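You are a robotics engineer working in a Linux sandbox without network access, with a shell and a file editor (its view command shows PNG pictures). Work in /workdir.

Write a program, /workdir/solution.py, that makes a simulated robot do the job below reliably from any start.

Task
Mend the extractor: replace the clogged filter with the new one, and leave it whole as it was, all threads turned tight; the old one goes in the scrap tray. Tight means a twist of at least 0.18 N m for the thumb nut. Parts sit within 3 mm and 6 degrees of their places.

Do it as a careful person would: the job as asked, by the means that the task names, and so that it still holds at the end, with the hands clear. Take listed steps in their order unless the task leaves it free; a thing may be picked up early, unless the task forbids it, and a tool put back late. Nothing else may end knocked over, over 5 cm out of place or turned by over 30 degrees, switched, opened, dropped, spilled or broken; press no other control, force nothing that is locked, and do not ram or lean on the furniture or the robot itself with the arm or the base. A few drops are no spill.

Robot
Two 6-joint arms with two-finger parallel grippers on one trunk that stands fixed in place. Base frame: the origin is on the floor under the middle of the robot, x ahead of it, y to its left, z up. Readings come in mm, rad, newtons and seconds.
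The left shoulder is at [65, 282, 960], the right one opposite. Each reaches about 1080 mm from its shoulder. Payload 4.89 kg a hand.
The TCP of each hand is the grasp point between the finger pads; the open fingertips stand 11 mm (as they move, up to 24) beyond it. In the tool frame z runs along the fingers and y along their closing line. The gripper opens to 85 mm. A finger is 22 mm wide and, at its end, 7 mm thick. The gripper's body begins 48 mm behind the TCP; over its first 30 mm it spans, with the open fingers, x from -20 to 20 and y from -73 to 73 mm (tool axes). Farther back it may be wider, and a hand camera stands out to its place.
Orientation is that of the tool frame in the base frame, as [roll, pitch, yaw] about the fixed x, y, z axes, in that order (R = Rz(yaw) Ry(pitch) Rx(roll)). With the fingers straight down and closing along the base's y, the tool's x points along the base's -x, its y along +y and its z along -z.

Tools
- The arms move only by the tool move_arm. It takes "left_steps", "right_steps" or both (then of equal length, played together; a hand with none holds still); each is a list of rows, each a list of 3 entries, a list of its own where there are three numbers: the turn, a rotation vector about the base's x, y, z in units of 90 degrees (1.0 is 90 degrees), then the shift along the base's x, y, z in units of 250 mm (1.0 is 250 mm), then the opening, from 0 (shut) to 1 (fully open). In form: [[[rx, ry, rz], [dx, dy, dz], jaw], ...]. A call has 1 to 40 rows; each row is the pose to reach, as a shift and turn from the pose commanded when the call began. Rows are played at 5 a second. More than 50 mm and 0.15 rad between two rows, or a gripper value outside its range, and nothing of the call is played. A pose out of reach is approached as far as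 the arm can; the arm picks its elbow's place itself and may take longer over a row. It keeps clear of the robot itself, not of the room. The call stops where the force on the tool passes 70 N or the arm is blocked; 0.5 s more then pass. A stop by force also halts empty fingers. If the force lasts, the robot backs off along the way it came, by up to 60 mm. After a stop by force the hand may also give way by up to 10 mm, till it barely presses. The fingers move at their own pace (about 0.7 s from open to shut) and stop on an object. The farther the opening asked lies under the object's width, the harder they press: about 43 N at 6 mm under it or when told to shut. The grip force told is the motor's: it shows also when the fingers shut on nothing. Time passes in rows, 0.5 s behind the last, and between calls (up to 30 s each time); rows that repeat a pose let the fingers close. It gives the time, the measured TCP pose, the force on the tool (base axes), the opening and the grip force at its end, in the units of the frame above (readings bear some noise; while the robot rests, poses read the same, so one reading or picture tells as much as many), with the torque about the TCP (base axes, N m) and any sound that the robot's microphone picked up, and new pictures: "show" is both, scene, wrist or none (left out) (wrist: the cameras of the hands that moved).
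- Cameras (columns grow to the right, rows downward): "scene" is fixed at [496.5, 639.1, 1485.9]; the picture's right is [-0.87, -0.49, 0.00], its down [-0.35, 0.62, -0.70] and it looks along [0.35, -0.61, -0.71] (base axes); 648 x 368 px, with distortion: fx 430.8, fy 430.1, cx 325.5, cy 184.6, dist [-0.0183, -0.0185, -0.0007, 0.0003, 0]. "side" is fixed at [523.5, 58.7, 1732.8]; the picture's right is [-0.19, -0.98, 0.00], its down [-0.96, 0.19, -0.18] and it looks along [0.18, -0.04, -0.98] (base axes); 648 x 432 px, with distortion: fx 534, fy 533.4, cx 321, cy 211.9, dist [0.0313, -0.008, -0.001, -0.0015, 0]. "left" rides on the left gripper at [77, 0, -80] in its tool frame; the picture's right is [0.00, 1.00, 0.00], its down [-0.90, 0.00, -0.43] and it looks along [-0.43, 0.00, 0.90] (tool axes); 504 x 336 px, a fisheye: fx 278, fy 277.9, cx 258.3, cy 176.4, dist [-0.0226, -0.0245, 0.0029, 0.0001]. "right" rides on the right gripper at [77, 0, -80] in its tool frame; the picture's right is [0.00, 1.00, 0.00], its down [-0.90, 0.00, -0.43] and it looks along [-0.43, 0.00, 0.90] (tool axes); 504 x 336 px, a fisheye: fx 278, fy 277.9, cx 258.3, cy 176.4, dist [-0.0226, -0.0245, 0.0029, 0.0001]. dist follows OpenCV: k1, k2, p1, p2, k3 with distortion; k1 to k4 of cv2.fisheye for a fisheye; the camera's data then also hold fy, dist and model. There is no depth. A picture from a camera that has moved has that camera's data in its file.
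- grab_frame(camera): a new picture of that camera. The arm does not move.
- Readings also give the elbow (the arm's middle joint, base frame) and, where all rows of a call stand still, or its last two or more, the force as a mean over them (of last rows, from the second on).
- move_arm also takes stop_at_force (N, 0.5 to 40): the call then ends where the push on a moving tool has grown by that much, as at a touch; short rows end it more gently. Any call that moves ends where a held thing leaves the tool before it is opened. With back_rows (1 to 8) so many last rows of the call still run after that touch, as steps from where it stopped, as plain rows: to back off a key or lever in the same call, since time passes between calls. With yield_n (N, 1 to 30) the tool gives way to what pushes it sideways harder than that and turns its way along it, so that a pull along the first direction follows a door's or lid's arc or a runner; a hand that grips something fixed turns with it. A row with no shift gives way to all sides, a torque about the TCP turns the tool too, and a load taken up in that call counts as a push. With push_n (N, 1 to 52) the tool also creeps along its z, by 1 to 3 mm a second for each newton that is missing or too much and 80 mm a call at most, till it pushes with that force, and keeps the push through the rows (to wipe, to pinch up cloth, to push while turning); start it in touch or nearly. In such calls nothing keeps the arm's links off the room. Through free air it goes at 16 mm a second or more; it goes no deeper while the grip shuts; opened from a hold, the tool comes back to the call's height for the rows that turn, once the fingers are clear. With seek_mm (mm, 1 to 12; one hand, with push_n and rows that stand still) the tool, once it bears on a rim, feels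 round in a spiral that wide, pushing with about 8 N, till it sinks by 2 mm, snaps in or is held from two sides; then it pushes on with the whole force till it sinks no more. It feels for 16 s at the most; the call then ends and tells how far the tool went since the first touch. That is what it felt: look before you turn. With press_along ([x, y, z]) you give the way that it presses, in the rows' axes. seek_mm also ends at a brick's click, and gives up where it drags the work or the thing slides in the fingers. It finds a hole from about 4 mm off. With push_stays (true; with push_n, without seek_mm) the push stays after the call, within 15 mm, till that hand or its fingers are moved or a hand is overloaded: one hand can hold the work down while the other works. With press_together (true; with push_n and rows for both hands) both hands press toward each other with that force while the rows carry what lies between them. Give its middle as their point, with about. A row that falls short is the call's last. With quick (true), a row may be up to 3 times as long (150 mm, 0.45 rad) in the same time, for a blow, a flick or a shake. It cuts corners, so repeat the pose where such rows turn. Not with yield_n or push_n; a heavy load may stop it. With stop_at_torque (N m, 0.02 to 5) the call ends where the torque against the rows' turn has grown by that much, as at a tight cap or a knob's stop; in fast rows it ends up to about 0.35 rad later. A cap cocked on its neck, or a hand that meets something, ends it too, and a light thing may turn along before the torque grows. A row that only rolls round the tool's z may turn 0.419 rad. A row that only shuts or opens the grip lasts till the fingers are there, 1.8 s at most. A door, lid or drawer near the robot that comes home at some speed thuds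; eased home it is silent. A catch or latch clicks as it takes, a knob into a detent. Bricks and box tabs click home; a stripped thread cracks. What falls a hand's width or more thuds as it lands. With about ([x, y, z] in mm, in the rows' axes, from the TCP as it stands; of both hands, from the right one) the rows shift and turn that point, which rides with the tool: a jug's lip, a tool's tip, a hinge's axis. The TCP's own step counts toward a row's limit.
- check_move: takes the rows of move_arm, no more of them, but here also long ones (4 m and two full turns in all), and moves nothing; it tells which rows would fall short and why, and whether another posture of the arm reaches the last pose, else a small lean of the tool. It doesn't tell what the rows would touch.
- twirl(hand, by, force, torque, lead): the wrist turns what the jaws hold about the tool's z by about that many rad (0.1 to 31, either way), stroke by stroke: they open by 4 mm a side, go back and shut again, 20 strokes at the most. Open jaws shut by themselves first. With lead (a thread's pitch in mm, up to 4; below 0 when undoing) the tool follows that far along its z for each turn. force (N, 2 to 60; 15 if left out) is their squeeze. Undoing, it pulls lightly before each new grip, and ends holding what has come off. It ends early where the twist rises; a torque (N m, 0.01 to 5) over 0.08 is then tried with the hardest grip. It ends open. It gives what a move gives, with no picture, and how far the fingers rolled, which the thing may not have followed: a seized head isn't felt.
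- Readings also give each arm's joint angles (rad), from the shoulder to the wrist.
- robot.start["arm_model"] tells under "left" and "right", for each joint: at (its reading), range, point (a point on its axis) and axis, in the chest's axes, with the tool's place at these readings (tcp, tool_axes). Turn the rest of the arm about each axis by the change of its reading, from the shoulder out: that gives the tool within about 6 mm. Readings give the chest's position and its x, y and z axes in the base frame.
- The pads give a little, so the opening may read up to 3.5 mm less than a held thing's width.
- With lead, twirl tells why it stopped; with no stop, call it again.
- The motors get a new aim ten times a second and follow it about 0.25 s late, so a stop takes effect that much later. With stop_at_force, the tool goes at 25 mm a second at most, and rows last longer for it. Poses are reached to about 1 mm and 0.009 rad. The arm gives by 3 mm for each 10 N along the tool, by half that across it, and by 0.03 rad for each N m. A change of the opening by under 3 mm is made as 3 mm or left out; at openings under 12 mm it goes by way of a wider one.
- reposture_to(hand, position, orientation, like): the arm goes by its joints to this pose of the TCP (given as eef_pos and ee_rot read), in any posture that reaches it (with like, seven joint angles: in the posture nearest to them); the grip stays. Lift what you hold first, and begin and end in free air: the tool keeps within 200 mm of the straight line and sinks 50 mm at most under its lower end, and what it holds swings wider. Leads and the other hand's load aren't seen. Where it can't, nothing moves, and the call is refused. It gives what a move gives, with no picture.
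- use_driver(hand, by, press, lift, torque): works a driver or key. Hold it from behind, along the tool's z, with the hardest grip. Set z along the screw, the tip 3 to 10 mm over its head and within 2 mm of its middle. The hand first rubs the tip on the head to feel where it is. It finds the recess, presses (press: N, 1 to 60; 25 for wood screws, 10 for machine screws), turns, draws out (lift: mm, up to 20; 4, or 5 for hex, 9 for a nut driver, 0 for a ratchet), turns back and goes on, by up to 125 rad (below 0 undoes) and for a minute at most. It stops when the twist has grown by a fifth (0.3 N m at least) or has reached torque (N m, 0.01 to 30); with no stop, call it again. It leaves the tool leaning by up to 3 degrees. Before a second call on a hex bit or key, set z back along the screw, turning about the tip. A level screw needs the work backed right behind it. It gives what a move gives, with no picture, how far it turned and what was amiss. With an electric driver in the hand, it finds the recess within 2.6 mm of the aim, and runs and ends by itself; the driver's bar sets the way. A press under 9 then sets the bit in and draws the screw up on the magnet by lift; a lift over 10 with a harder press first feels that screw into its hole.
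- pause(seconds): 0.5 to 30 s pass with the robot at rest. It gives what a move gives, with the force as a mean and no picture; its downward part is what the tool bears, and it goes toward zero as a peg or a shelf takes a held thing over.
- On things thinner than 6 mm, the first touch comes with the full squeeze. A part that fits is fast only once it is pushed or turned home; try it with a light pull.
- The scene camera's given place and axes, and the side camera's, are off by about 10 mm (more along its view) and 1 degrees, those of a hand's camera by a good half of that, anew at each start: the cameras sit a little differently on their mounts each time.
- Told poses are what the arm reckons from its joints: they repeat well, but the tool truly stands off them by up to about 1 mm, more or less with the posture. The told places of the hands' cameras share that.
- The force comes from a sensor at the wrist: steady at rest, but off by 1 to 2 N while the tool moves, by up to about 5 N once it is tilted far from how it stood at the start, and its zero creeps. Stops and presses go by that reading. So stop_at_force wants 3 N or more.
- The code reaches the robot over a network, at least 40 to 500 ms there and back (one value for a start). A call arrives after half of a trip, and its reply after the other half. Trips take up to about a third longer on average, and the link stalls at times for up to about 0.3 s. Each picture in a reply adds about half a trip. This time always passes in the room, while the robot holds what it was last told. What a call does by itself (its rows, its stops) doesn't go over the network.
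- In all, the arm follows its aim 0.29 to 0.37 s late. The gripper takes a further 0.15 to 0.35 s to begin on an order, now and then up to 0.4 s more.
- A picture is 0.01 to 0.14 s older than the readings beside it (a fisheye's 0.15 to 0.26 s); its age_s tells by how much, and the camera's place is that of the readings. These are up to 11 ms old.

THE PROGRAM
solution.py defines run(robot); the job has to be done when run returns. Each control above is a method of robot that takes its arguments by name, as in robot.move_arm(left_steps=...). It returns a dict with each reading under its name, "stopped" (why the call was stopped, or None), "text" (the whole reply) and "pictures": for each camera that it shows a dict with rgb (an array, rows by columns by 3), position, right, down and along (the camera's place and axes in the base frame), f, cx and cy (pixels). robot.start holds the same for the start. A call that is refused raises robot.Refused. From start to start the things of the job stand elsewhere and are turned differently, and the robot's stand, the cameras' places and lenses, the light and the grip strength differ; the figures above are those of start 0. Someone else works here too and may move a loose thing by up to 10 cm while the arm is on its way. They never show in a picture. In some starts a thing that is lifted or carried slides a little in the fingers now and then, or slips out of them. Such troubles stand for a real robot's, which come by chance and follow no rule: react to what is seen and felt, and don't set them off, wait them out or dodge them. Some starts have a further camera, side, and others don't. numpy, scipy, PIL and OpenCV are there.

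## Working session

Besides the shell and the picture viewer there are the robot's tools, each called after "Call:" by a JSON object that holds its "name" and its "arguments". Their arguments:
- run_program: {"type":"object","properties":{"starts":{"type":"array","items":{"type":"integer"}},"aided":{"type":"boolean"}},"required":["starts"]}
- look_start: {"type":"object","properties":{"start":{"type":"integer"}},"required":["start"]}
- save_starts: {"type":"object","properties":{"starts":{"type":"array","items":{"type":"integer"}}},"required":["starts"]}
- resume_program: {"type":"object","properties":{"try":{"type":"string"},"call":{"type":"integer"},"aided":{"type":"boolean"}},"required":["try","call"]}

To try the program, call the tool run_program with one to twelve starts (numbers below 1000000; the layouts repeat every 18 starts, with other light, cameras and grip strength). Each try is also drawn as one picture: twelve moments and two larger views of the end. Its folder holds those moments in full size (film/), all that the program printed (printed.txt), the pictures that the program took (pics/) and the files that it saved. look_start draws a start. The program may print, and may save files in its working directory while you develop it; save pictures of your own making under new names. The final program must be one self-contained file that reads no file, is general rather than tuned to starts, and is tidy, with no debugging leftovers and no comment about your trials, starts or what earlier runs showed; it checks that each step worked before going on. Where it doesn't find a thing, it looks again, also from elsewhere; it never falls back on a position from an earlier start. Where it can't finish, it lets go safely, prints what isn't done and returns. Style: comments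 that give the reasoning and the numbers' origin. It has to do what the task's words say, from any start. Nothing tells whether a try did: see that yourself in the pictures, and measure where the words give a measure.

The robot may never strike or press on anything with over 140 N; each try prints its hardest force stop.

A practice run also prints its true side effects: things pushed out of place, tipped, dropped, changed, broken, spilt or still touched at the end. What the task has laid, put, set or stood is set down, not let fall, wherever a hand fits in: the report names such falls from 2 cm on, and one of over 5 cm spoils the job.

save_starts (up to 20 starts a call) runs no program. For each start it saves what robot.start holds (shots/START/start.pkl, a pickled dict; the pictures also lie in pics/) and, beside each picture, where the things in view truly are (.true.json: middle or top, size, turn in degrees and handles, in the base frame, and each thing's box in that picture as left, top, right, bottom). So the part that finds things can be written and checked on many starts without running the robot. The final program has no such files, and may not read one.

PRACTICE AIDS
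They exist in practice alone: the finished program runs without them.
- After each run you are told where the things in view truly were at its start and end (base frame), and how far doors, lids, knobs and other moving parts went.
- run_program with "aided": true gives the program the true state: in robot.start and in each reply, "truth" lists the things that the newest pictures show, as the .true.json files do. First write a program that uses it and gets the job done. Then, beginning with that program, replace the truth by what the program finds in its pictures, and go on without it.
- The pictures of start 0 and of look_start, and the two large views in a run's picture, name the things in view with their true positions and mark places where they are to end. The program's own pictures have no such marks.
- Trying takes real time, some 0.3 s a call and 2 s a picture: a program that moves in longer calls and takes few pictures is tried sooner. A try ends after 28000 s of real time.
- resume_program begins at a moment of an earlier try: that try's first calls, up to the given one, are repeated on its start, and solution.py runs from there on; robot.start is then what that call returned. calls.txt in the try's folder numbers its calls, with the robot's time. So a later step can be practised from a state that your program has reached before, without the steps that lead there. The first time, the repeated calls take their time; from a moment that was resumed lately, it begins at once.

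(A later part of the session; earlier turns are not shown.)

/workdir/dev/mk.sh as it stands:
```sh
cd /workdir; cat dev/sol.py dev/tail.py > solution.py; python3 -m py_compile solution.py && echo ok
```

```bash
cd /workdir && cat dev/tail.py; cat dev/grid.py
```

```text
# ======================= development tail (not part of the final program)
import pickle as _pk, sys as _sys, traceback as _tb, builtins as _b
_log = open("log.txt", "w"); _views = []; _state = {"t": 0, "truth": None}
def L(*a):
    _b.print(f"[{_state['t']:7.1f}]", *a, file=_log, flush=True)
def print(*a):
    _b.print(f"[{_state['t']:.0f}]", *a); L("##", *a)
np.set_printoptions(precision=2, suppress=True, linewidth=200)
def _f(T): return f"{T[:3,3]} yaw {yaw_of(T):.2f} tilt {tilt_of(T):.1f}"
class _R:
    def __init__(s, r): s._r = r; s.start = r.start; s.Refused = r.Refused
    def __getattr__(s, n):
        def call(**k):
            r = getattr(s._r, n)(**k)
            _state['t'] = r.get('time_s', _state['t']); _state['truth'] = r.get('truth')
            h = k.get('hand') or ('left' if 'left_steps' in k else 'right' if 'right_steps' in k else None)
            if h:
                ex = [x for x in r['text'].split('\n') if not x.startswith(('left_','right_','time_s','chest','left joints','right joints','stopped'))]
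                fr = [f.name for f in _tb.extract_stack()[-6:-1] if f.name not in ('play',)]
                L('  ', n[:5], '>'.join(fr[-3:]), h[0], r[h+'_eef_pos'], r[h+'_ee_rot'], 'F', r[h+'_force'], 'Tz', r[h+'_torque'][2], 'gap', r[h+'_finger_gap'], r[h+'_grip_force'], (r['stopped'] or '')[:90], ex or '')
            return r
        return call
_look = Hand.look
def _look2(self):
    v = _look(self)
    _views.append(dict(t=_state['t'], hand=self.name, pic=v.lens, tool=v.tool, mount=self.mount, gap=v.gap, truth=_state['truth'], rim=self.rim, part=self.part and self.part.name, hold=self.hold, by=_tb.extract_stack()[-2].name))
    v.n = len(_views) - 1
    return v
Hand.look = _look2
_detect = detect
def detect(view, part, *a, **k):
    o = _detect(view, part, *a, **k); tr = _views[view.n]['truth'] or []
    s = ''
    for T in o:
        s += ' | ' + _f(T)
        c = [t for t in tr if part.name in t['name'] and 'centre' in t]
        if c:
            t = min(c, key=lambda t: np.linalg.norm(np.array(t['centre']) - T[:3, 3]))
            s += f" ERR {apply(T,[0,0,t['size'][2]/2]) - t['centre']} {wrap(yaw_of(T)-t['yaw'],90) if part.period else 0:.1f} tilt {t['tilt']}"
    L('DET', view.n, _tb.extract_stack()[-2].name, part.name, s)
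    return o
detect = (lambda f: f)(detect)
def _wrap(cls, name, after):
    f = getattr(cls, name)
    def g(self, *a, **k):
        o = f(self, *a, **k); after(self, o, *a); return o
    g.__name__ = name; setattr(cls, name, g)
_wrap(Job, 'calibrate', lambda s, o, h: L('CAL', h.name, _f(h.rim), h.mount[:3, 3]))
_wrap(Job, 'feel_grille', lambda s, o, h, e: L('FEEL', h.name, _f(h.rim)))
_wrap(Job, 'nut_height', lambda s, o, h, e: L('NUTH', len(_views) - 1, o))
_wrap(Job, 'parking', lambda s, o, *a: L('PARK', len(_views) - 1, _f(o)))
_wrap(Hand, 'check_hold', lambda s, o: L('HOLD', _f(s.hold)))
_run = run
def run(robot):
    try: _run(_R(robot))
    except Exception: L(_tb.format_exc()); raise
    finally: _pk.dump(_views, open('views.pkl', 'wb'))
import sys, cv2, numpy as np
out=sys.argv[1]; cols=int(sys.argv[2]); sc=float(sys.argv[3]); fs=sys.argv[4:]
ims=[cv2.resize(cv2.imread(f),None,fx=sc,fy=sc,interpolation=cv2.INTER_CUBIC if sc>1 else cv2.INTER_AREA) for f in fs]
H=max(i.shape[0] for i in ims); W=max(i.shape[1] for i in ims)
ims=[cv2.copyMakeBorder(i,0,H-i.shape[0],0,W-i.shape[1],0) for i in ims]
for i,f in zip(ims,fs): cv2.putText(i,f.split('/')[-1],(5,15),0,0.5,(0,0,255),1)
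while len(ims)%cols: ims.append(np.zeros_like(ims[0]))
cv2.imwrite(out,np.vstack([np.hstack(ims[r:r+cols]) for r in range(0,len(ims),cols)]))
```

View /workdir/start0/pics/000_scene.png

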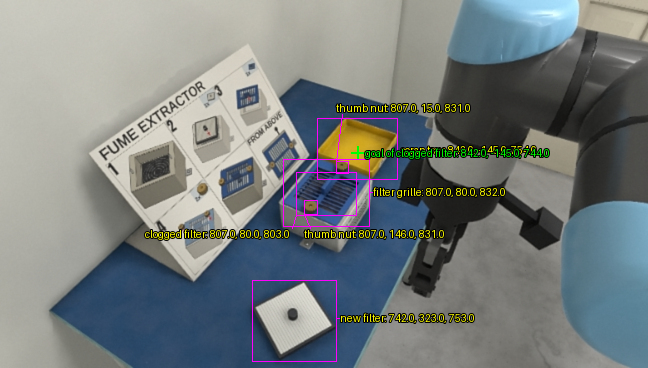

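```bash
cd /workdir && sh dev/mk.sh
```

```text
ok
```

Call:
{"name": "run_program", "arguments": {"starts": [0,10,14], "aided": true}}

```text
start 0: the program ran to its end; ended at 918 s after 205 calls; force stops 0; side effects: none; picture: runs/009_start0/film.png
truly, at the start (base frame, mm): new filter middle [742.0, 323.0, 753.0], turned -120.0 degrees; filter grille middle [807.0, 80.0, 832.0], turned -90.0 degrees; thumb nut middle [807.0, 146.0, 831.0], turned -90.0 degrees; thumb nut middle [807.0, 15.0, 831.0], turned -90.0 degrees; clogged filter middle [807.0, 80.0, 803.0], turned -90.0 degrees; scrap tray top [842.0, -145.0, 744.0], turned -90.0 degrees; scrap tray middle [842.0, -145.0, 754.0], turned -90.0 degrees
truly, at the end (base frame, mm): new filter middle [742.0, 323.0, 753.0], turned -120.0 degrees; filter grille middle [687.0, -94.0, 752.0], turned -90.0 degrees; thumb nut middle [681.0, 206.0, 748.0], turned 172.0 degrees; thumb nut middle [671.0, 58.0, 748.0], turned -1.0 degrees; clogged filter middle [820.0, -123.0, 770.0], turned -89.0 degrees; scrap tray top [841.0, -144.0, 744.0], turned -89.0 degrees
[68] done: find the extractor
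[353]   the thumb nut isn't to be seen in the fingers; trying again
[384] done: take off the first thumb nut
[631]   the thumb nut isn't to be seen in the fingers; trying again
[662] done: take off the second thumb nut
[705] done: take off the grille
[797]   the clogged filter doesn't go down into its place; trying again
[839]   the clogged filter is no longer where it was seen; trying again
[864]   the clogged filter is no longer where it was seen; trying again
[889]   the clogged filter is no longer where it was seen; trying again
[914]   the clogged filter is no longer where it was seen; trying again
[914] Stopped, for five attempts failed. Not done: put the clogged filter in the scrap tray; fit the new filter; fit the grille; fit and tighten the first thumb nut; fit and tighten the second thumb nut

start 10: the program ran to its end; ended at 924 s after 219 calls; force stops 0; side effects: none; picture: runs/009_start10/film.png
truly, at the start (base frame, mm): new filter middle [799.0, 148.0, 753.0], turned 129.0 degrees; filter grille middle [857.0, -70.0, 832.0], turned -90.0 degrees; thumb nut middle [857.0, -4.0, 831.0], turned -90.0 degrees; thumb nut middle [857.0, -135.0, 831.0], turned -90.0 degrees; clogged filter middle [857.0, -70.0, 803.0], turned -90.0 degrees; scrap tray top [892.0, -295.0, 744.0], turned -90.0 degrees; scrap tray middle [892.0, -295.0, 754.0], turned -90.0 degrees
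truly, at the end (base frame, mm): new filter middle [799.0, 148.0, 753.0], turned 129.0 degrees; filter grille middle [738.0, -245.0, 752.0], turned -90.0 degrees; thumb nut middle [724.0, -5.0, 748.0], turned -68.0 degrees; thumb nut middle [724.0, -95.0, 748.0], turned 123.0 degrees; clogged filter middle [871.0, -273.0, 770.0], turned -90.0 degrees; scrap tray top [892.0, -295.0, 744.0], turned -90.0 degrees
[66] done: find the extractor
[364]   the thumb nut isn't to be seen in the fingers; trying again
[392] done: take off the first thumb nut
[658]   the thumb nut isn't to be seen in the fingers; trying again
[685] done: take off the second thumb nut
[725] done: take off the grille
[803]   the clogged filter doesn't go down into its place; trying again
[833]   the clogged filter is no longer where it was seen; trying again
[848]   the clogged filter is no longer where it was seen; trying again
[896]   the clogged filter is no longer where it was seen; trying again
[921]   the clogged filter is no longer where it was seen; trying again
[921] Stopped, for five attempts failed. Not done: put the clogged filter in the scrap tray; fit the new filter; fit the grille; fit and tighten the first thumb nut; fit and tighten the second thumb nut

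start 14: the program ran to its end; ended at 204 s after 89 calls; force stops 0; side effects: none; picture: runs/009_start14/film.png
truly, at the start (base frame, mm): new filter middle [751.0, 303.0, 753.0], turned 87.0 degrees; filter grille middle [857.0, 130.0, 832.0], turned -90.0 degrees; thumb nut middle [857.0, 196.0, 831.0], turned -90.0 degrees; thumb nut middle [857.0, 65.0, 831.0], turned -90.0 degrees; clogged filter middle [857.0, 130.0, 803.0], turned -90.0 degrees; scrap tray top [892.0, -95.0, 744.0], turned -90.0 degrees
truly, at the end (base frame, mm): new filter middle [751.0, 303.0, 753.0], turned 87.0 degrees; filter grille middle [857.0, 130.0, 832.0], turned -90.0 degrees; thumb nut middle [857.0, 196.0, 831.0], turned -90.0 degrees; thumb nut middle [857.0, 65.0, 831.0], turned -90.0 degrees; clogged filter middle [857.0, 130.0, 803.0], turned -90.0 degrees; scrap tray top [892.0, -95.0, 744.0], turned -90.0 degrees
[72]   the right camera saw the grille in only 4 views; trying again
[104]   the right camera saw the grille in only 4 views; trying again
[135]   the right camera saw the grille in only 4 views; trying again
[166]   the right camera saw the grille in only 4 views; trying again
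[198]   the right camera saw the grille in only 4 views; trying again
[198] Stopped, for five attempts failed. Not done: find the extractor; take off the first thumb nut; take off the second thumb nut; take off the grille; put the clogged filter in the scrap tray; fit the new filter; fit the grille; fit and tighten the first thumb nut; fit and tighten the second thumb nut
```

```bash
cd /workdir && ls runs/009_start0 && cut -c1-230 runs/009_start0/log.txt
```

```text
calls.txt
film
film.png
log.txt
pics
printed.txt
solution.py
views.pkl
[    2.1]    move_ retire>travel>move r [559.6, -400.2, 1060.6] [-3.141, 0.0, 3.141] F [0.2, 0.0, -0.1] Tz 0.0 gap 85.1 0.1  
[    5.0]    move_ go>travel>move l [719.5, -0.6, 1003.5] [3.14, -0.002, 3.142] F [-0.3, -0.2, -0.1] Tz 0.0 gap 85.1 0.1  
[    5.0] DET 0 find_extractor grille  | [809.01  81.94 813.64] yaw 90.27 tilt 0.5 ERR [ 1.9   1.9  -6.36] 0.3 tilt 0
[    8.0]    move_ go>travel>move l [809.7, 82.4, 914.2] [3.142, -0.002, 3.142] F [-0.1, 0.1, 0.6] Tz 0.0 gap 85.1 0.1  
[    8.0] DET 1 calibrate grille  | [808.56  81.41 812.48] yaw 90.11 tilt 0.8 ERR [ 1.4   1.38 -7.52] 0.1 tilt 0
[   12.8]    move_ go>travel>move l [808.2, 147.3, 883.4] [-3.138, 0.002, 1.656] F [0.2, -0.9, 0.7] Tz 0.01 gap 85.1 0.1  
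[   12.8] DET 2 calibrate grille  | [808.3   79.23 813.75] yaw 90.03 tilt 0.7 ERR [ 1.27 -0.63 -6.25] 0.0 tilt 0
[   18.5]    move_ go>travel>move l [769.9, 81.6, 883.8] [3.14, 0.489, -3.138] F [0.3, -1.4, 0.1] Tz 0.17 gap 85.1 0.1  
[   18.5] DET 3 calibrate grille 
[   22.0]    move_ go>travel>move l [808.4, 147.2, 883.0] [3.142, 0.0, -3.14] F [0.0, -0.2, 0.4] Tz -0.01 gap 85.1 0.0  
[   22.0] DET 4 calibrate grille  | [808.26  81.48 812.37] yaw 90.21 tilt 1.0 ERR [ 1.05  1.48 -7.63] 0.2 tilt 0
[   25.3]    move_ go>travel>move l [809.1, 16.8, 883.8] [3.14, 0.0, -3.141] F [-0.3, 0.6, 0.3] Tz 0.01 gap 85.1 0.1  
[   25.3] DET 5 calibrate grille  | [808.07  81.64 812.68] yaw 90.13 tilt 0.8 ERR [ 0.9   1.6  -7.32] 0.1 tilt 0
[   28.2]    move_ go>travel>move l [789.4, 82.2, 894.5] [-3.136, -0.206, -3.141] F [0.5, -0.2, -0.4] Tz -0.03 gap 85.1 0.1  
[   28.2] DET 6 calibrate grille  | [807.04  81.52 813.28] yaw 90.19 tilt 1.0 ERR [-0.16  1.5  -6.72] 0.2 tilt 0
[   33.2]    move_ go>travel>move l [809.2, 16.2, 882.8] [3.138, 0.0, -1.66] F [0.1, -0.1, -0.3] Tz -0.01 gap 85.1 0.0  
[   33.2] DET 7 calibrate grille  | [805.6   81.35 813.75] yaw 90.13 tilt 0.6 ERR [-1.38  1.22 -6.25] 0.1 tilt 0
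[   33.2] CAL left [806.88  80.17 818.07] yaw 90.07 tilt 0.0 [ 76.25  -1.07 -86.43]
[   36.3]    move_ retire>travel>move l [809.0, 16.2, 886.0] [3.138, 0.0, -1.661] F [0.3, -0.4, 0.0] Tz 0.0 gap 85.1 0.1  
[   40.0]    move_ retire>travel>move l [559.6, 400.7, 1060.2] [-3.141, -0.005, 3.14] F [-0.2, -0.2, 0.1] Tz -0.01 gap 85.1 0.0  
[   43.9]    move_ go>travel>move r [790.5, 69.5, 917.5] [-3.141, 0.0, 3.141] F [-1.3, -0.4, -0.3] Tz 0.01 gap 85.1 0.1  
[   43.9] DET 8 calibrate grille  | [814.86  77.4  810.1 ] yaw 89.23 tilt 0.6 ERR [ 7.93 -2.49 -9.9 ] -0.8 tilt 0
[   48.6]    move_ go>travel>move r [767.0, 114.6, 888.2] [3.14, 0.0, 1.658] F [0.0, -0.2, 0.0] Tz 0.01 gap 85.1 0.0  
[   48.6] DET 9 calibrate grille  | [805.1   71.7  810.21] yaw 89.21 tilt 0.6 ERR [-1.79 -8.38 -9.79] -0.8 tilt 0
[   53.9]    move_ go>travel>move r [767.5, 80.1, 887.9] [-3.14, 0.49, -3.14] F [-2.5, -0.9, -0.1] Tz 0.07 gap 85.1 0.0  
[   53.9] DET 10 calibrate grille 
[   57.0]    move_ go>travel>move r [766.5, 114.8, 888.2] [-3.141, 0.0, -3.14] F [-0.5, 0.1, 0.1] Tz 0.0 gap 85.1 0.1  
[   57.0] DET 11 calibrate grille  | [814.49  77.14 810.63] yaw 89.21 tilt 0.7 ERR [ 7.6  -2.75 -9.37] -0.8 tilt 0
[   60.0]    move_ go>travel>move r [806.9, 15.0, 888.3] [3.14, 0.0, -3.14] F [-1.0, 0.5, -0.1] Tz 0.01 gap 85.1 0.0  
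[   60.0] DET 12 calibrate grille  | [815.84  78.09 810.52] yaw 89.31 tilt 0.5 ERR [ 8.93 -1.86 -9.48] -0.7 tilt 0
[   63.2]    move_ go>travel>move r [749.8, 55.2, 898.3] [-3.14, -0.206, -3.14] F [0.8, -0.2, -0.2] Tz 0.0 gap 85.1 0.1  
[   63.2] DET 13 calibrate grille  | [813.21  76.92 808.36] yaw 89.38 tilt 0.5 ERR [  6.29  -3.01 -11.64] -0.6 tilt 0
[   68.2]    move_ go>travel>move r [806.4, 15.4, 888.0] [3.14, 0.0, -1.66] F [-0.6, 0.1, -0.4] Tz -0.01 gap 85.1 0.1  
[   68.2] DET 14 calibrate grille  | [810.44  87.58 810.47] yaw 89.32 tilt 0.6 ERR [ 3.35  7.67 -9.53] -0.7 tilt 0
[   68.2] CAL right [806.9   79.99 819.03] yaw 90.02 tilt 0.0 [ 85.98  -0.15 -87.5 ]
[   68.2] ## done: find the extractor
[   73.5]    move_ retire>travel>move r [560.5, -400.4, 1060.1] [-3.141, -0.007, -3.14] F [-0.2, 0.1, -0.3] Tz 0.0 gap 85.1 0.1  
[   76.5]    move_ go>travel>move l [677.2, 79.3, 1018.7] [3.14, 0.002, -3.141] F [-0.1, 0.7, 0.0] Tz 0.01 gap 85.1 0.1  
[   76.5] PARK 15 [680.85 205.94 739.03] yaw 90.02 tilt 0.0
[   79.2]    move_ go>travel>move l [806.4, 145.9, 887.4] [3.14, 0.002, -3.141] F [-0.1, -0.1, 0.9] Tz 0.01 gap 40.5 0.1  
[   79.2] NUTH 16 0.7660216066498151
[   83.4]    move_ feel_grille>straddle>move l [806.8, 146.1, 849.8] [-3.14, -0.005, -3.141] F [0.1, -0.1, 0.4] Tz 0.0 gap 40.5 0.1  
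[   85.1]    move_ feel_grille>straddle>settle l [806.9, 145.7, 850.9] [3.138, 0.003, -3.142] F [0.0, 0.0, -0.1] Tz 0.01 gap 40.5 0.1  
[   87.0]    move_ feel_grille>straddle>settle l [807.1, 145.6, 849.5] [-3.14, 0.0, -3.14] F [0.3, 0.2, 0.1] Tz 0.0 gap 40.5 0.1  
[   89.7]    move_ g>feel_grille>move l [807.5, 145.9, 846.0] [-3.14, 0.0, -3.14] F [-0.7, 0.0, 1.6] Tz 0.01 gap 40.5 0.2 stopped in row 10 (left hand): the force on the tool changed by as much as was asked; the  
[   91.0]    move_ g>feel_grille>move l [807.0, 145.7, 850.5] [-3.142, 0.0, -3.14] F [-0.2, 0.3, 0.4] Tz 0.01 gap 40.5 0.0  
[   91.0] FEEL left [806.88  80.17 819.89] yaw 90.07 tilt 0.0
[   92.4]    move_ unscrew>straddle>move l [807.2, 145.7, 849.5] [-3.142, 0.0, -3.14] F [0.2, 0.9, 0.0] Tz 0.01 gap 40.5 0.1  
[   94.2]    move_ unscrew>straddle>settle l [806.1, 145.5, 849.4] [-3.134, 0.005, -3.14] F [-0.1, 0.0, 0.1] Tz -0.01 gap 40.5 0.1  
[   95.9]    move_ unscrew>straddle>settle l [807.0, 145.9, 849.5] [3.14, 0.0, -3.138] F [-0.6, 0.7, 0.4] Tz 0.0 gap 40.5 0.1  
[  168.2]    twirl take_off_nut>unscrew>twirl l [807.4, 145.5, 851.6] [3.129, -0.004, -0.702] F [-0.6, -0.3, -0.5] Tz 0.01 gap 38.8 0.1  ['fingers rolled: -15.01', 'strokes: 6']
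[  169.6]    move_ unscrew>straddle>move l [806.9, 146.2, 851.5] [-3.141, 0.0, -0.702] F [0.0, 0.1, -0.2] Tz 0.0 gap 38.4 0.0  
[  171.3]    move_ unscrew>straddle>settle l [806.1, 145.3, 851.4] [-3.141, 0.002, -0.7] F [-0.1, -0.2, 0.6] Tz 0.01 gap 38.4 0.1  
[  173.0]    move_ unscrew>straddle>settle l [807.3, 145.9, 851.7] [3.141, 0.0, -0.703] F [-0.7, -0.1, 0.6] Tz 0.0 gap 38.4 0.0  
[  174.8]    move_ unscrew>straddle>settle l [806.2, 145.7, 851.6] [-3.138, -0.003, -0.703] F [-0.8, 0.5, 0.3] Tz 0.01 gap 38.4 0.0  
[  176.5]    move_ unscrew>straddle>settle l [807.8, 145.5, 851.7] [3.136, 0.0, -0.702] F [0.7, 0.0, -0.2] Tz 0.0 gap 38.4 0.2  
[  178.2]    move_ unscrew>straddle>settle l [806.5, 145.8, 851.9] [-3.138, -0.003, -0.701] F [-0.1, 0.0, 0.1] Tz 0.02 gap 38.4 0.1  
[  245.3]    twirl take_off_nut>unscrew>twirl l [807.1, 145.5, 853.4] [3.137, 0.0, -0.709] F [0.1, 0.7, -0.3] Tz 0.0 gap 38.4 0.1  ['fingers rolled: -12.566', 'strokes: 5']
[  246.7]    move_ unscrew>straddle>move l [807.1, 145.5, 853.4] [3.137, 0.0, -0.709] F [-0.2, 0.9, -0.3] Tz 0.0 gap 38.4 0.1  
[  248.4]    move_ unscrew>straddle>settle l [806.9, 145.8, 853.4] [-3.138, -0.002, -0.707] F [-0.1, 0.2, 0.1] Tz 0.01 gap 38.4 0.1  
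[  315.6]    twirl take_off_nut>unscrew>twirl l [807.4, 145.8, 855.4] [3.135, 0.014, -0.707] F [0.1, 0.0, 0.1] Tz 0.01 gap 38.8 0.0  ['fingers rolled: -12.566', 'strokes: 5']
[  317.0]    move_ unscrew>straddle>move l [807.2, 145.9, 855.3] [3.14, 0.002, -0.707] F [-0.1, 0.3, 0.4] Tz 0.01 gap 38.8 0.0  
[  318.7]    move_ unscrew>straddle>settle l [806.1, 145.4, 854.6] [-3.141, 0.0, -0.708] F [-0.1, 0.5, -0.2] Tz 0.01 gap 38.4 0.1  
[  320.5]    move_ unscrew>straddle>settle l [807.1, 146.1, 855.2] [-3.142, -0.002, -0.704] F [0.0, 0.1, -0.3] Tz 0.01 gap 38.4 0.0  
[  322.2]    move_ unscrew>straddle>settle l [806.1, 145.0, 854.6] [-3.14, -0.002, -0.707] F [0.1, 0.1, -0.5] Tz 0.01 gap 38.4 0.0  
[  323.9]    move_ unscrew>straddle>settle l [807.3, 145.9, 855.4] [3.141, -0.004, -0.705] F [0.3, 0.3, -0.4] Tz 0.0 gap 38.8 0.1  
[  325.7]    move_ unscrew>straddle>settle l [806.5, 145.7, 855.4] [-3.138, 0.005, -0.714] F [0.1, 0.3, -0.1] Tz 0.01 gap 38.4 0.0  
[  344.8]    twirl take_off_nut>unscrew>twirl l [806.9, 145.5, 860.8] [3.142, 0.007, -0.716] F [-0.6, 0.1, -0.9] Tz 0.01 gap 26.0 42.8 it has come off its thread and is still held ['fingers rolled: -3.142', 'strokes: 2']
[  346.9]    move_ take_off_nut>unscrew>move l [807.0, 145.5, 874.9] [3.142, 0.007, -0.716] F [-0.5, 0.3, -0.7] Tz 0.0 gap 26.0 43.4  
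[  348.5]    move_ go>travel>move l [806.8, 145.2, 888.0] [3.142, 0.007, -0.716] F [0.4, 0.2, -0.2] Tz -0.01 gap 26.0 42.7  
[  353.2]    move_ go>travel>move l [681.0, 205.8, 887.7] [3.138, 0.003, -3.138] F [-0.3, 0.3, -0.5] Tz 0.0 gap 25.6 42.8  
[  353.2] DET 17 check_hold thumb nut 
[  353.2] DET 17 check_hold thumb nut 
[  353.2] ##   the thumb nut isn't to be seen in the fingers; trying again
[  357.6]    move_ go>travel>move l [681.0, 205.7, 888.1] [-3.138, 0.009, -1.574] F [-0.3, 0.2, -0.3] Tz 0.01 gap 25.6 42.3  
[  366.5]    move_ recover>put_aside>move l [680.8, 205.9, 769.6] [-3.139, 0.007, -1.567] F [-0.3, -0.1, -0.3] Tz 0.02 gap 25.6 43.3  
[  368.1]    move_ recover>put_aside>move l [680.8, 205.9, 765.0] [-3.138, 0.007, -1.567] F [-0.2, 0.0, 1.0] Tz 0.02 gap 25.6 42.9 stopped in row 4 (left hand): the force on the tool changed by as much as was asked; the c 
[  370.1]    move_ put_aside>let_go>set_jaw l [680.8, 205.9, 765.0] [-3.138, 0.009, -1.567] F [-0.1, -0.1, 0.1] Tz 0.01 gap 40.5 0.1  
[  372.0]    move_ persist>recover>set_jaw l [680.8, 205.9, 765.0] [-3.138, 0.009, -1.567] F [-0.1, -0.1, -0.1] Tz 0.02 gap 50.4 0.0  
[  374.9]    move_ persist>recover>move l [680.7, 205.9, 887.7] [-3.139, 0.009, -1.567] F [-0.1, 0.2, -0.3] Tz 0.0 gap 50.4 0.1  
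[  378.5]    move_ go>travel>move l [676.5, 80.1, 1019.6] [-3.142, 0.002, 3.14] F [0.1, -0.5, 0.2] Tz 0.01 gap 85.1 0.0  
[  378.5] PARK 18 [671.82 134.02 739.89] yaw 90.07 tilt 0.0
[  381.0]    move_ go>travel>move l [807.0, 146.0, 888.1] [3.142, -0.005, 3.14] F [0.0, 0.5, 0.1] Tz 0.01 gap 39.5 0.1  
[  381.0] NUTH 19 None
[  383.6]    move_ go>travel>move l [806.7, 145.5, 964.5] [3.136, 0.003, 3.14] F [0.0, -0.2, 0.0] Tz 0.0 gap 85.1 0.0  
[  383.6] DET 20 sightings thumb nut  | [806.86  14.62 824.3 ] yaw 90.06 tilt 0.5 ERR [-0.16  0.68  0.8 ] 0.0 tilt 0
[  383.6] DET 20 sightings thumb nut  | [679.29 207.35 735.59] yaw 90.06 tilt 1.2 ERR [-1.55  1.36 -4.91] 0.0 tilt 0 | [806.54  15.14 825.08] yaw 90.06 tilt 0.3 ERR [-0.46  1.18  1.58] 0.0 tilt 0 | [807.31  13.85 823.18] yaw 90.06
[  383.6] ## done: take off the first thumb nut
[  387.4]    move_ go>travel>move l [677.0, 80.1, 1019.0] [-3.14, 0.0, 3.14] F [0.2, 0.4, 0.1] Tz 0.0 gap 85.1 0.0  
[  387.4] PARK 21 [671.91  59.02 739.89] yaw 90.07 tilt 0.0
[  390.1]    move_ go>travel>move l [807.1, 15.0, 887.9] [-3.135, 0.0, -3.135] F [-0.1, 0.9, -0.3] Tz 0.0 gap 40.5 0.1  
[  390.1] NUTH 22 1.2621446501345872
[  394.3]    move_ feel_grille>straddle>move l [806.8, 15.0, 852.3] [3.142, -0.004, -3.133] F [0.3, 0.3, 0.5] Tz 0.02 gap 40.5 0.0  
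[  396.1]    move_ feel_grille>straddle>settle l [807.1, 13.9, 851.8] [3.137, 0.004, -3.141] F [-0.4, 0.0, 0.2] Tz 0.0 gap 40.5 0.1  
[  397.8]    move_ feel_grille>straddle>settle l [806.6, 14.8, 852.2] [3.14, -0.002, -3.133] F [0.1, 0.3, 0.5] Tz 0.0 gap 40.5 0.1  
[  399.6]    move_ feel_grille>straddle>settle l [807.3, 14.6, 852.0] [-3.135, 0.0, -3.135] F [0.4, -0.2, -0.2] Tz 0.0 gap 40.5 0.0  
[  401.3]    move_ feel_grille>straddle>settle l [807.0, 14.8, 851.5] [3.14, 0.002, -3.137] F [-0.4, 0.1, 0.2] Tz 0.01 gap 40.5 0.1  
[  404.8]    move_ g>feel_grille>move l [807.0, 14.9, 845.8] [3.138, 0.002, -3.137] F [0.5, 0.3, 0.7] Tz 0.01 gap 40.9 0.2 stopped in row 14 (left hand): the force on the tool changed by as much as was asked; the  
[  406.1]    move_ g>feel_grille>move l [806.8, 14.8, 850.6] [3.14, 0.002, -3.137] F [-0.7, -0.5, 0.5] Tz 0.0 gap 40.5 0.1  
[  406.1] FEEL left [806.88  80.17 819.74] yaw 90.07 tilt 0.0
[  407.4]    move_ unscrew>straddle>move l [806.8, 14.6, 849.4] [3.138, 0.002, -3.137] F [-0.4, -0.4, 0.2] Tz 0.0 gap 40.5 0.0  
[  480.1]    twirl take_off_nut>unscrew>twirl l [807.6, 14.8, 852.1] [3.131, -0.005, -0.869] F [-0.7, -0.6, 0.1] Tz 0.0 gap 38.8 0.1  ['fingers rolled: -14.835', 'strokes: 6']
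[  481.4]    move_ unscrew>straddle>move l [806.4, 14.3, 852.1] [-3.141, 0.002, -0.867] F [0.4, 0.3, 0.1] Tz 0.01 gap 38.8 0.0  
[  483.1]    move_ unscrew>straddle>settle l [807.6, 14.6, 852.5] [3.142, 0.0, -0.869] F [-0.4, -0.5, -0.1] Tz 0.01 gap 38.8 0.0  
[  484.8]    move_ unscrew>straddle>settle l [806.9, 15.3, 851.9] [-3.142, -0.003, -0.871] F [0.1, -0.5, 0.6] Tz 0.0 gap 38.8 0.0  
[  486.6]    move_ unscrew>straddle>settle l [806.8, 14.9, 851.7] [3.14, -0.003, -0.873] F [-0.2, 0.1, -0.4] Tz 0.0 gap 38.8 0.0  
[  488.4]    move_ unscrew>straddle>settle l [806.5, 14.2, 852.0] [3.142, 0.005, -0.864] F [-0.5, 0.2, 0.4] Tz 0.0 gap 38.8 0.0  
[  490.1]    move_ unscrew>straddle>settle l [807.4, 14.9, 852.3] [3.141, -0.004, -0.873] F [-0.3, 0.0, -0.2] Tz 0.01 gap 38.8 0.0  
[  557.5]    twirl take_off_nut>unscrew>twirl l [807.0, 14.6, 854.2] [-3.14, 0.007, -0.878] F [0.2, 0.4, -0.3] Tz 0.02 gap 38.8 0.0  ['fingers rolled: -12.566', 'strokes: 5']
[  558.9]    move_ unscrew>straddle>move l [807.0, 14.8, 854.2] [-3.141, -0.002, -0.878] F [-0.1, 0.7, -0.4] Tz 0.01 gap 38.8 0.1  
[  623.2]    twirl take_off_nut>unscrew>twirl l [806.4, 14.9, 860.7] [-3.133, 0.003, -0.885] F [-0.3, 0.9, -1.1] Tz 0.0 gap 26.0 42.8 it has come off its thread and is still held ['fingers rolled: -12.566', 'strokes: 5']
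[  625.3]    move_ take_off_nut>unscrew>move l [806.5, 14.9, 874.8] [-3.133, 0.005, -0.885] F [-0.5, 0.7, -0.8] Tz 0.0 gap 26.0 43.1  
[  626.9]    move_ go>travel>move l [806.5, 14.9, 888.0] [-3.133, 0.003, -0.885] F [-0.2, 0.5, -1.5] Tz -0.01 gap 26.0 43.1  
[  631.4]    move_ go>travel>move l [671.9, 59.2, 887.8] [-3.131, 0.003, -3.14] F [0.1, 0.6, -0.7] Tz 0.01 gap 26.0 42.9  
[  631.4] DET 23 check_hold thumb nut 
[  631.4] DET 23 check_hold thumb nut 
[  631.4] ##   the thumb nut isn't to be seen in the fingers; trying again
[  635.6]    move_ go>travel>move l [671.9, 59.1, 887.2] [-3.131, 0.003, -1.571] F [0.4, 0.3, -0.7] Tz 0.0 gap 26.0 42.8  
[  644.6]    move_ recover>put_aside>move l [671.5, 58.4, 768.5] [-3.131, 0.003, -1.573] F [-0.3, 0.3, -0.5] Tz 0.0 gap 26.0 42.9  
[  646.0]    move_ recover>put_aside>move l [671.4, 58.6, 765.9] [-3.131, 0.003, -1.573] F [-0.4, 0.6, 0.7] Tz 0.0 gap 26.0 42.8 stopped in row 3 (left hand): the force on the tool changed by as much as was asked; the c 
[  648.0]    move_ put_aside>let_go>set_jaw l [671.3, 58.5, 766.0] [-3.131, 0.003, -1.573] F [-0.3, 0.6, 0.3] Tz 0.01 gap 39.5 0.1  
[  650.0]    move_ persist>recover>set_jaw l [671.3, 58.6, 766.0] [-3.131, 0.003, -1.573] F [-0.3, 0.5, -0.1] Tz 0.01 gap 49.6 0.0  
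[  652.9]    move_ persist>recover>move l [670.9, 58.2, 887.8] [-3.131, 0.003, -1.573] F [-0.2, 0.1, -0.2] Tz 0.0 gap 49.6 0.0  
[  656.5]    move_ go>travel>move l [677.7, 81.3, 1019.7] [3.133, 0.002, -3.137] F [-0.4, 0.9, -0.4] Tz -0.01 gap 85.1 0.2  
[  656.5] PARK 24 [674.82 134.02 739.74] yaw 90.07 tilt 0.0
[  659.1]    move_ go>travel>move l [806.3, 13.7, 886.9] [-3.14, 0.001, 3.14] F [-0.2, 0.6, -0.2] Tz 0.01 gap 40.1 0.1  
[  659.1] NUTH 25 None
[  661.7]    move_ go>travel>move l [806.9, 15.2, 964.4] [-3.14, -0.003, 3.14] F [0.0, 0.4, -0.5] Tz 0.0 gap 85.1 0.0  
[  661.7] DET 26 sightings thumb nut 
[  661.7] DET 26 sightings thumb nut  | [670.01  58.29 736.52] yaw 90.07 tilt 0.6 ERR [-0.91  0.31 -3.98] 0.0 tilt 0 | [678.88 210.59 733.79] yaw 90.06 tilt 0.6 ERR [-2.05  4.58 -6.71] 0.0 tilt 0 | [670.04  58.29 736.3 ] yaw 90.07
[  661.7] ## done: take off the second thumb nut
[  665.5]    move_ go>travel>move l [677.3, 80.4, 1020.0] [-3.14, -0.002, 3.14] F [-0.4, 0.4, -0.6] Tz 0.01 gap 85.1 0.0  
[  665.5] PARK 27 [687.08 -93.97 739.74] yaw 90.07 tilt 0.0
[  667.9]    move_ go>travel>move l [807.0, 80.1, 959.1] [3.138, 0.003, -3.135] F [-0.8, 0.5, 0.1] Tz 0.0 gap 85.1 0.0  
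[  667.9] DET 28 sightings grille  | [806.69  80.04 818.84] yaw 90.04 tilt 0.1 ERR [-0.33  0.04 -1.16] 0.0 tilt 0
[  673.2]    move_ go>travel>move l [806.9, 80.2, 888.3] [-3.141, 0.002, 1.569] F [-0.4, 0.0, 0.3] Tz 0.01 gap 26.0 0.2  
[  673.2] DET 29 confirm grille  | [806.99  80.18 820.03] yaw 90.09 tilt 0.1 ERR [-0.01  0.15  0.03] 0.1 tilt 0
[  675.2]    move_ take_off_grille>pick>move l [806.7, 79.7, 911.6] [-3.141, 0.002, 1.569] F [-0.8, 0.0, -0.6] Tz -0.02 gap 26.0 0.0  
[  675.2] DET 30 confirm grille  | [806.85  79.9  820.39] yaw 90.04 tilt 0.2 ERR [-0.11 -0.13  0.39] 0.0 tilt 0
[  677.4]    move_ take_off_grille>pick>move l [806.8, 80.1, 881.7] [-3.136, -0.007, 1.569] F [-0.7, 0.4, -0.4] Tz 0.01 gap 26.0 0.1  
[  677.4] DET 31 confirm grille  | [806.92  80.16 820.25] yaw 90.08 tilt 0.3 ERR [-0.07  0.11  0.25] 0.1 tilt 0
[  681.3]    move_ take_off_grille>pick>move l [807.0, 80.2, 849.7] [-3.139, -0.007, 1.578] F [-0.1, 0.4, -0.8] Tz 0.01 gap 26.0 0.0  
[  683.7]    move_ take_off_grille>pick>set_jaw l [806.9, 80.2, 849.7] [3.138, -0.01, 1.578] F [-0.2, 0.5, -0.4] Tz 0.0 gap 8.0 43.0  
[  686.0]    move_ persist>take_off_grille>move l [806.8, 79.9, 869.5] [3.138, -0.01, 1.578] F [-0.3, 0.5, -2.1] Tz 0.0 gap 8.0 42.7  
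[  687.6]    move_ go>travel>move l [807.0, 79.9, 887.6] [3.138, -0.01, 1.578] F [-0.1, 0.7, -0.8] Tz 0.0 gap 8.0 42.8  
[  690.5]    move_ go>travel>move l [686.7, -94.0, 888.2] [3.14, 0.0, 1.579] F [-0.6, 0.9, -1.5] Tz 0.0 gap 8.0 43.0  
[  690.5] DET 32 check_hold grille  | [686.72 -94.29 858.85] yaw 90.52 tilt 0.5 ERR [ 0.7  -0.19  0.85] 0.5 tilt 1
[  690.5] HOLD [-0.29 -0.03 29.35] yaw 179.95 tilt 179.5
[  694.4]    move_ take_off_grille>put>move l [687.6, -93.4, 778.5] [3.136, -0.007, 1.571] F [-0.2, 0.8, -0.8] Tz 0.0 gap 8.0 42.9  
[  697.2]    move_ take_off_grille>put>move l [687.0, -94.1, 769.5] [3.141, -0.012, 1.569] F [-0.6, 1.4, 0.6] Tz -0.02 gap 8.0 43.0 stopped in row 10 (left hand): the force on the tool changed by as much as was asked; the  
[  699.1]    move_ put>let_go>set_jaw l [686.9, -94.1, 769.5] [3.141, -0.012, 1.569] F [0.0, 0.6, -0.4] Tz 0.02 gap 22.0 0.1  
[  701.5]    move_ go>travel>move l [687.0, -94.0, 887.5] [3.14, -0.009, 1.569] F [-0.7, 0.1, -0.6] Tz -0.01 gap 85.1 0.0  
[  705.0]    move_ go>travel>move l [686.9, -94.2, 887.7] [-3.137, -0.004, 3.139] F [-0.6, 0.3, -0.1] Tz 0.0 gap 85.1 0.0  
[  705.0] DET 33 lies_at grille  | [686.56 -93.77 739.1 ] yaw 89.86 tilt 0.3 ERR [-0.39  0.23 -0.9 ] -0.1 tilt 0
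[  705.0] ## done: take off the grille
[  708.0]    move_ go>travel>move l [806.7, 80.5, 887.4] [-3.138, 0.001, -3.135] F [-0.7, 0.6, -0.6] Tz 0.0 gap 85.1 0.1  
[  708.0] DET 34 sightings scrap tray 
[  708.0] DET 34 sightings scrap tray 
[  727.3]    move_ go>travel>move l [697.4, 80.0, 958.0] [3.138, 0.0, 3.14] F [-0.5, 0.9, -0.1] Tz 0.0 gap 85.1 0.0  
[  727.3] DET 35 sightings scrap tray  | [ 820.86 -123.24  760.  ] yaw 90.32 tilt 0.8 ERR [-21.2   21.57  20.  ] 0.3 tilt 0
[  753.8]    move_ go>travel>move l [806.6, 80.7, 929.8] [-3.14, 0.0, 3.138] F [-1.1, 0.7, -0.1] Tz 0.02 gap 85.1 0.0  
[  753.8] DET 36 sightings clogged filter  | [807.05  80.32 789.85] yaw 90.02 tilt 0.5 ERR [-0.06  0.31  0.35] 0.0 tilt 0
[  759.6]    move_ retire>travel>move l [559.7, 399.0, 1059.4] [-3.138, 0.002, 3.138] F [-0.3, 0.6, -0.1] Tz 0.01 gap 85.1 0.0  
[  763.7]    move_ go>travel>move r [807.1, 80.6, 887.4] [-3.138, 0.004, -2.878] F [-1.7, -0.7, -0.3] Tz -0.02 gap 36.9 0.1  
[  763.7] DET 37 confirm clogged filter  | [807.47  79.96 788.92] yaw 90.11 tilt 0.5 ERR [ 0.36 -0.03 -0.58] 0.1 tilt 0
[  765.6]    move_ scrap_old_filter>pick>move r [806.8, 80.3, 883.7] [-3.14, 0.012, -2.88] F [-1.9, -0.4, 0.3] Tz -0.02 gap 36.9 0.0  
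[  765.6] DET 38 confirm clogged filter  | [807.12  79.65 789.09] yaw 89.97 tilt 0.5 ERR [ 0.02 -0.32 -0.41] -0.0 tilt 0
[  767.7]    move_ scrap_old_filter>pick>move r [807.4, 79.6, 853.5] [-3.138, 0.005, -2.88] F [-1.7, -0.6, 0.5] Tz -0.01 gap 36.9 0.0  
[  769.5]    move_ scrap_old_filter>pick>settle r [806.2, 79.3, 853.5] [-3.138, 0.009, -2.878] F [-1.3, -0.7, -0.4] Tz -0.03 gap 36.9 0.1  
[  771.2]    move_ scrap_old_filter>pick>settle r [806.6, 79.7, 853.8] [-3.138, 0.003, -2.878] F [-1.7, -0.5, -0.2] Tz -0.02 gap 36.9 0.0  
[  774.6]    move_ scrap_old_filter>pick>move r [807.2, 80.3, 826.3] [-3.138, 0.003, -2.878] F [-1.3, -0.9, 1.0] Tz -0.02 gap 36.9 0.0  
[  776.7]    move_ scrap_old_filter>pick>set_jaw r [807.3, 80.4, 826.5] [-3.131, 0.007, -2.885] F [-1.4, -0.7, 0.8] Tz -0.02 gap 17.7 43.5  
[  778.8]    move_ go>travel>move r [806.8, 80.1, 888.0] [-3.131, 0.005, -2.885] F [-1.6, -0.7, -0.8] Tz -0.03 gap 17.7 42.6  
[  781.8]    move_ go>travel>move r [821.5, -122.5, 887.4] [-3.136, 0.007, -2.875] F [-1.4, -0.7, -0.5] Tz -0.02 gap 17.7 42.7  
[  781.8] DET 39 check_hold clogged filter  | [ 821.41 -122.59  850.2 ] yaw 90.58 tilt 0.3 ERR [ 0.34  0.4  -0.3 ] -0.4 tilt 0
[  781.8] HOLD [ 0.37  0.15 37.2 ] yaw -75.31 tilt 179.7
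[  785.2]    move_ scrap_old_filter>put>move r [822.5, -123.6, 795.7] [3.131, -0.002, -2.887] F [1.5, -1.8, 10.1] Tz -0.09 gap 18.1 42.6  
[  786.5]    move_ scrap_old_filter>put>move r [822.5, -123.4, 795.9] [3.131, -0.003, -2.887] F [0.0, -0.6, 1.5] Tz -0.08 gap 18.1 42.4 stopped in row 3 (right hand): the force on the tool changed by as much as was asked; the  
[  787.8]    move_ scrap_old_filter>put>move r [821.2, -123.1, 797.9] [-3.129, 0.005, -2.881] F [2.1, 0.4, 4.9] Tz -0.21 gap 18.1 43.1  
[  787.8] DET 40 check_hold clogged filter 
[  787.8] DET 40 check_hold clogged filter  | [ 818.   -123.89  758.76] yaw 90.39 tilt 12.1 ERR [-0.23 -0.36 -1.04] -0.6 tilt 12
[  787.8] HOLD [ 3.49  0.55 39.12] yaw -75.59 tilt 167.6
[  793.7]    move_ scrap_old_filter>put>move r [817.5, -124.1, 796.7] [-3.122, 0.216, -2.889] F [4.5, -2.0, 12.5] Tz -0.15 gap 18.1 42.8  
[  795.2]    move_ scrap_old_filter>put>move r [816.8, -124.2, 797.5] [-3.121, 0.218, -2.89] F [-0.1, -0.2, 2.2] Tz -0.12 gap 18.1 43.3 stopped in row 4 (right hand): the force on the tool changed by as much as was asked; the  
[  796.6]    move_ scrap_old_filter>put>move r [815.7, -123.4, 798.7] [-3.103, 0.212, -2.878] F [0.7, -1.5, 5.3] Tz -0.13 gap 18.1 42.6  
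[  796.6] ##   the clogged filter doesn't go down into its place; trying again
[  799.4]    move_ go>travel>move r [814.4, -123.5, 884.7] [-3.093, 0.211, -2.873] F [-1.9, -1.0, -0.5] Tz -0.01 gap 18.1 42.9  
[  800.8]    move_ go>travel>move r [815.8, -124.3, 887.7] [-3.112, 0.217, -2.885] F [-2.3, -0.3, -0.6] Tz -0.04 gap 18.1 42.8  
[  808.2]    move_ recover>put_aside>move r [816.9, -124.2, 798.0] [-3.121, 0.215, -2.887] F [-1.0, -1.0, 0.6] Tz -0.02 gap 18.1 42.7 stopped in row 33 (right hand): the force on the tool changed by as much as was asked; the 
[  810.1]    move_ put_aside>let_go>set_jaw r [816.8, -124.1, 798.0] [-3.121, 0.215, -2.887] F [-1.7, -1.0, -0.1] Tz 0.01 gap 31.5 0.0  
[  812.0]    move_ persist>recover>set_jaw r [816.2, -123.3, 798.2] [-3.112, 0.216, -2.885] F [-2.2, -1.1, -0.1] Tz 0.0 gap 41.6 0.0  
[  814.4]    move_ persist>recover>move r [816.3, -123.7, 888.0] [-3.112, 0.216, -2.885] F [-1.8, -0.9, -0.9] Tz 0.0 gap 41.6 0.0  
[  816.3]    move_ go>travel>move r [820.3, -123.4, 886.9] [3.136, -0.002, 3.142] F [-0.8, -0.4, -0.1] Tz -0.02 gap 84.7 0.1  
[  816.3] DET 41 sightings scrap tray  | [ 839.07 -143.55  739.33] yaw 91.10 tilt 1.7 ERR [-2.34  0.44 -0.68] 0.1 tilt 0
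[  821.1]    move_ retire>travel>move r [560.3, -400.2, 1060.2] [-3.14, 0.002, -3.14] F [-1.4, -1.0, -0.2] Tz -0.02 gap 84.7 0.1  
[  824.4]    move_ go>travel>move l [806.8, 79.9, 929.6] [-3.141, -0.004, 3.139] F [-0.5, 0.7, 0.1] Tz 0.0 gap 85.1 0.0  
[  824.4] DET 42 sightings clogged filter 
[  824.4] DET 42 sightings clogged filter  | [810.71 -64.   829.62] yaw 90.63 tilt 1.4 ERR [-9.17 59.31 73.11] -0.4 tilt 13
[  835.3]    move_ retire>travel>move l [560.6, 400.6, 1060.2] [3.138, 0.0, -3.136] F [0.3, 0.5, -0.6] Tz 0.0 gap 85.1 0.0  
[  838.9]    move_ go>travel>move r [811.0, -62.9, 894.0] [-3.121, -0.017, -2.868] F [-1.0, -0.2, 0.1] Tz -0.02 gap 35.5 0.0  
[  838.9] DET 43 confirm clogged filter 
[  838.9] ##   the clogged filter is no longer where it was seen; trying again
[  841.0]    move_ go>travel>move r [839.5, -143.6, 888.2] [3.14, -0.002, 3.139] F [-1.0, 0.0, -0.2] Tz -0.01 gap 84.7 0.0  
[  841.0] DET 44 sightings scrap tray  | [ 839.93 -143.96  738.88] yaw 90.85 tilt 0.5 ERR [-1.18 -0.02 -1.12] -0.2 tilt 0
[  845.7]    move_ retire>travel>move r [559.8, -400.3, 1059.6] [3.14, 0.0, 3.141] F [-1.4, -0.4, -0.1] Tz -0.02 gap 84.7 0.0  
[  849.0]    move_ go>travel>move l [806.9, 79.7, 929.5] [3.141, -0.001, 3.14] F [-0.1, 0.6, -0.5] Tz 0.0 gap 85.1 0.0  
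[  849.0] DET 45 sightings clogged filter 
[  849.0] DET 45 sightings clogged filter  | [810.89 -63.11 829.39] yaw 90.74 tilt 1.1 ERR [-8.99 60.13 72.88] -0.3 tilt 13
[  859.9]    move_ retire>travel>move l [559.4, 400.0, 1060.2] [-3.138, 0.0, 3.14] F [-0.1, 0.3, 0.1] Tz 0.0 gap 85.1 0.1  
[  863.5]    move_ go>travel>move r [810.9, -62.3, 893.7] [-3.126, -0.012, -2.864] F [-1.4, -1.6, -0.1] Tz -0.02 gap 36.5 0.1  
[  863.5] DET 46 confirm clogged filter 
[  863.5] ##   the clogged filter is no longer where it was seen; trying again
[  865.7]    move_ go>travel>move r [840.3, -144.2, 888.0] [3.14, 0.004, 3.14] F [-1.0, -0.4, -0.1] Tz -0.03 gap 85.1 0.0  
[  865.7] DET 47 sightings scrap tray  | [ 840.23 -144.12  739.14] yaw 90.96 tilt 0.9 ERR [-0.98 -0.13 -0.87] -0.0 tilt 0
[  870.5]    move_ retire>travel>move r [559.6, -399.7, 1059.9] [3.142, 0.0, -3.141] F [-1.1, -0.9, -0.6] Tz -0.03 gap 85.1 0.0  
[  873.8]    move_ go>travel>move l [806.7, 80.2, 929.5] [-3.141, 0.006, 3.14] F [-0.7, 0.4, -0.4] Tz 0.0 gap 85.1 0.0  
[  873.8] DET 48 sightings clogged filter 
[  873.8] DET 48 sightings clogged filter  | [810.58 -63.7  829.18] yaw 90.79 tilt 1.3 ERR [-9.36 59.6  72.68] -0.2 tilt 13
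[  885.6]    move_ retire>travel>move l [560.1, 400.3, 1060.2] [3.141, 0.0, -3.136] F [-1.0, 0.6, 0.0] Tz -0.01 gap 85.1 0.0  
[  889.1]    move_ go>travel>move r [810.7, -62.5, 894.2] [-3.124, -0.012, -2.866] F [-1.5, 0.0, 0.3] Tz -0.02 gap 36.5 0.1  
[  889.1] DET 49 confirm clogged filter 
[  889.1] ##   the clogged filter is no longer where it was seen; trying again
[  891.3]    move_ go>travel>move r [840.6, -145.0, 887.6] [3.14, -0.004, -3.137] F [-0.7, -1.0, -0.2] Tz -0.03 gap 85.1 0.1  
[  891.3] DET 50 sightings scrap tray  | [ 839.86 -143.94  738.88] yaw 90.99 tilt 0.8 ERR [-1.32 -0.03 -1.12] -0.0 tilt 0
[  896.0]    move_ retire>travel>move r [559.8, -399.2, 1059.9] [-3.137, 0.004, 3.14] F [-1.1, -0.1, 0.2] Tz -0.02 gap 85.1 0.1  
[  899.4]    move_ go>travel>move l [806.7, 80.3, 929.7] [3.141, -0.005, 3.138] F [-1.0, 1.5, 0.5] Tz 0.0 gap 85.1 0.1  
[  899.4] DET 51 sightings clogged filter 
[  899.4] DET 51 sightings clogged filter  | [810.41 -63.28 829.24] yaw 90.62 tilt 1.2 ERR [-9.47 59.98 72.74] -0.4 tilt 13
[  910.2]    move_ retire>travel>move l [560.6, 400.0, 1059.8] [3.14, 0.0, 3.14] F [-1.3, 0.0, -0.1] Tz 0.01 gap 85.1 0.1  
[  913.8]    move_ go>travel>move r [810.8, -62.8, 893.4] [-3.122, -0.014, -2.872] F [-1.2, -0.7, 0.0] Tz -0.03 gap 36.9 0.2  
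[  913.8] DET 52 confirm clogged filter 
[  913.8] ##   the clogged filter is no longer where it was seen; trying again
[  913.8] ## Stopped, for five attempts failed. Not done: put the clogged filter in the scrap tray; fit the new filter; fit the grille; fit and tighten the first thumb nut; fit and tighten the second thumb nut
[  917.7]    move_ retire>travel>move r [559.4, -400.3, 1060.0] [3.138, 0.0, -3.14] F [-0.6, -0.5, -0.3] Tz -0.02 gap 36.9 0.1  
```

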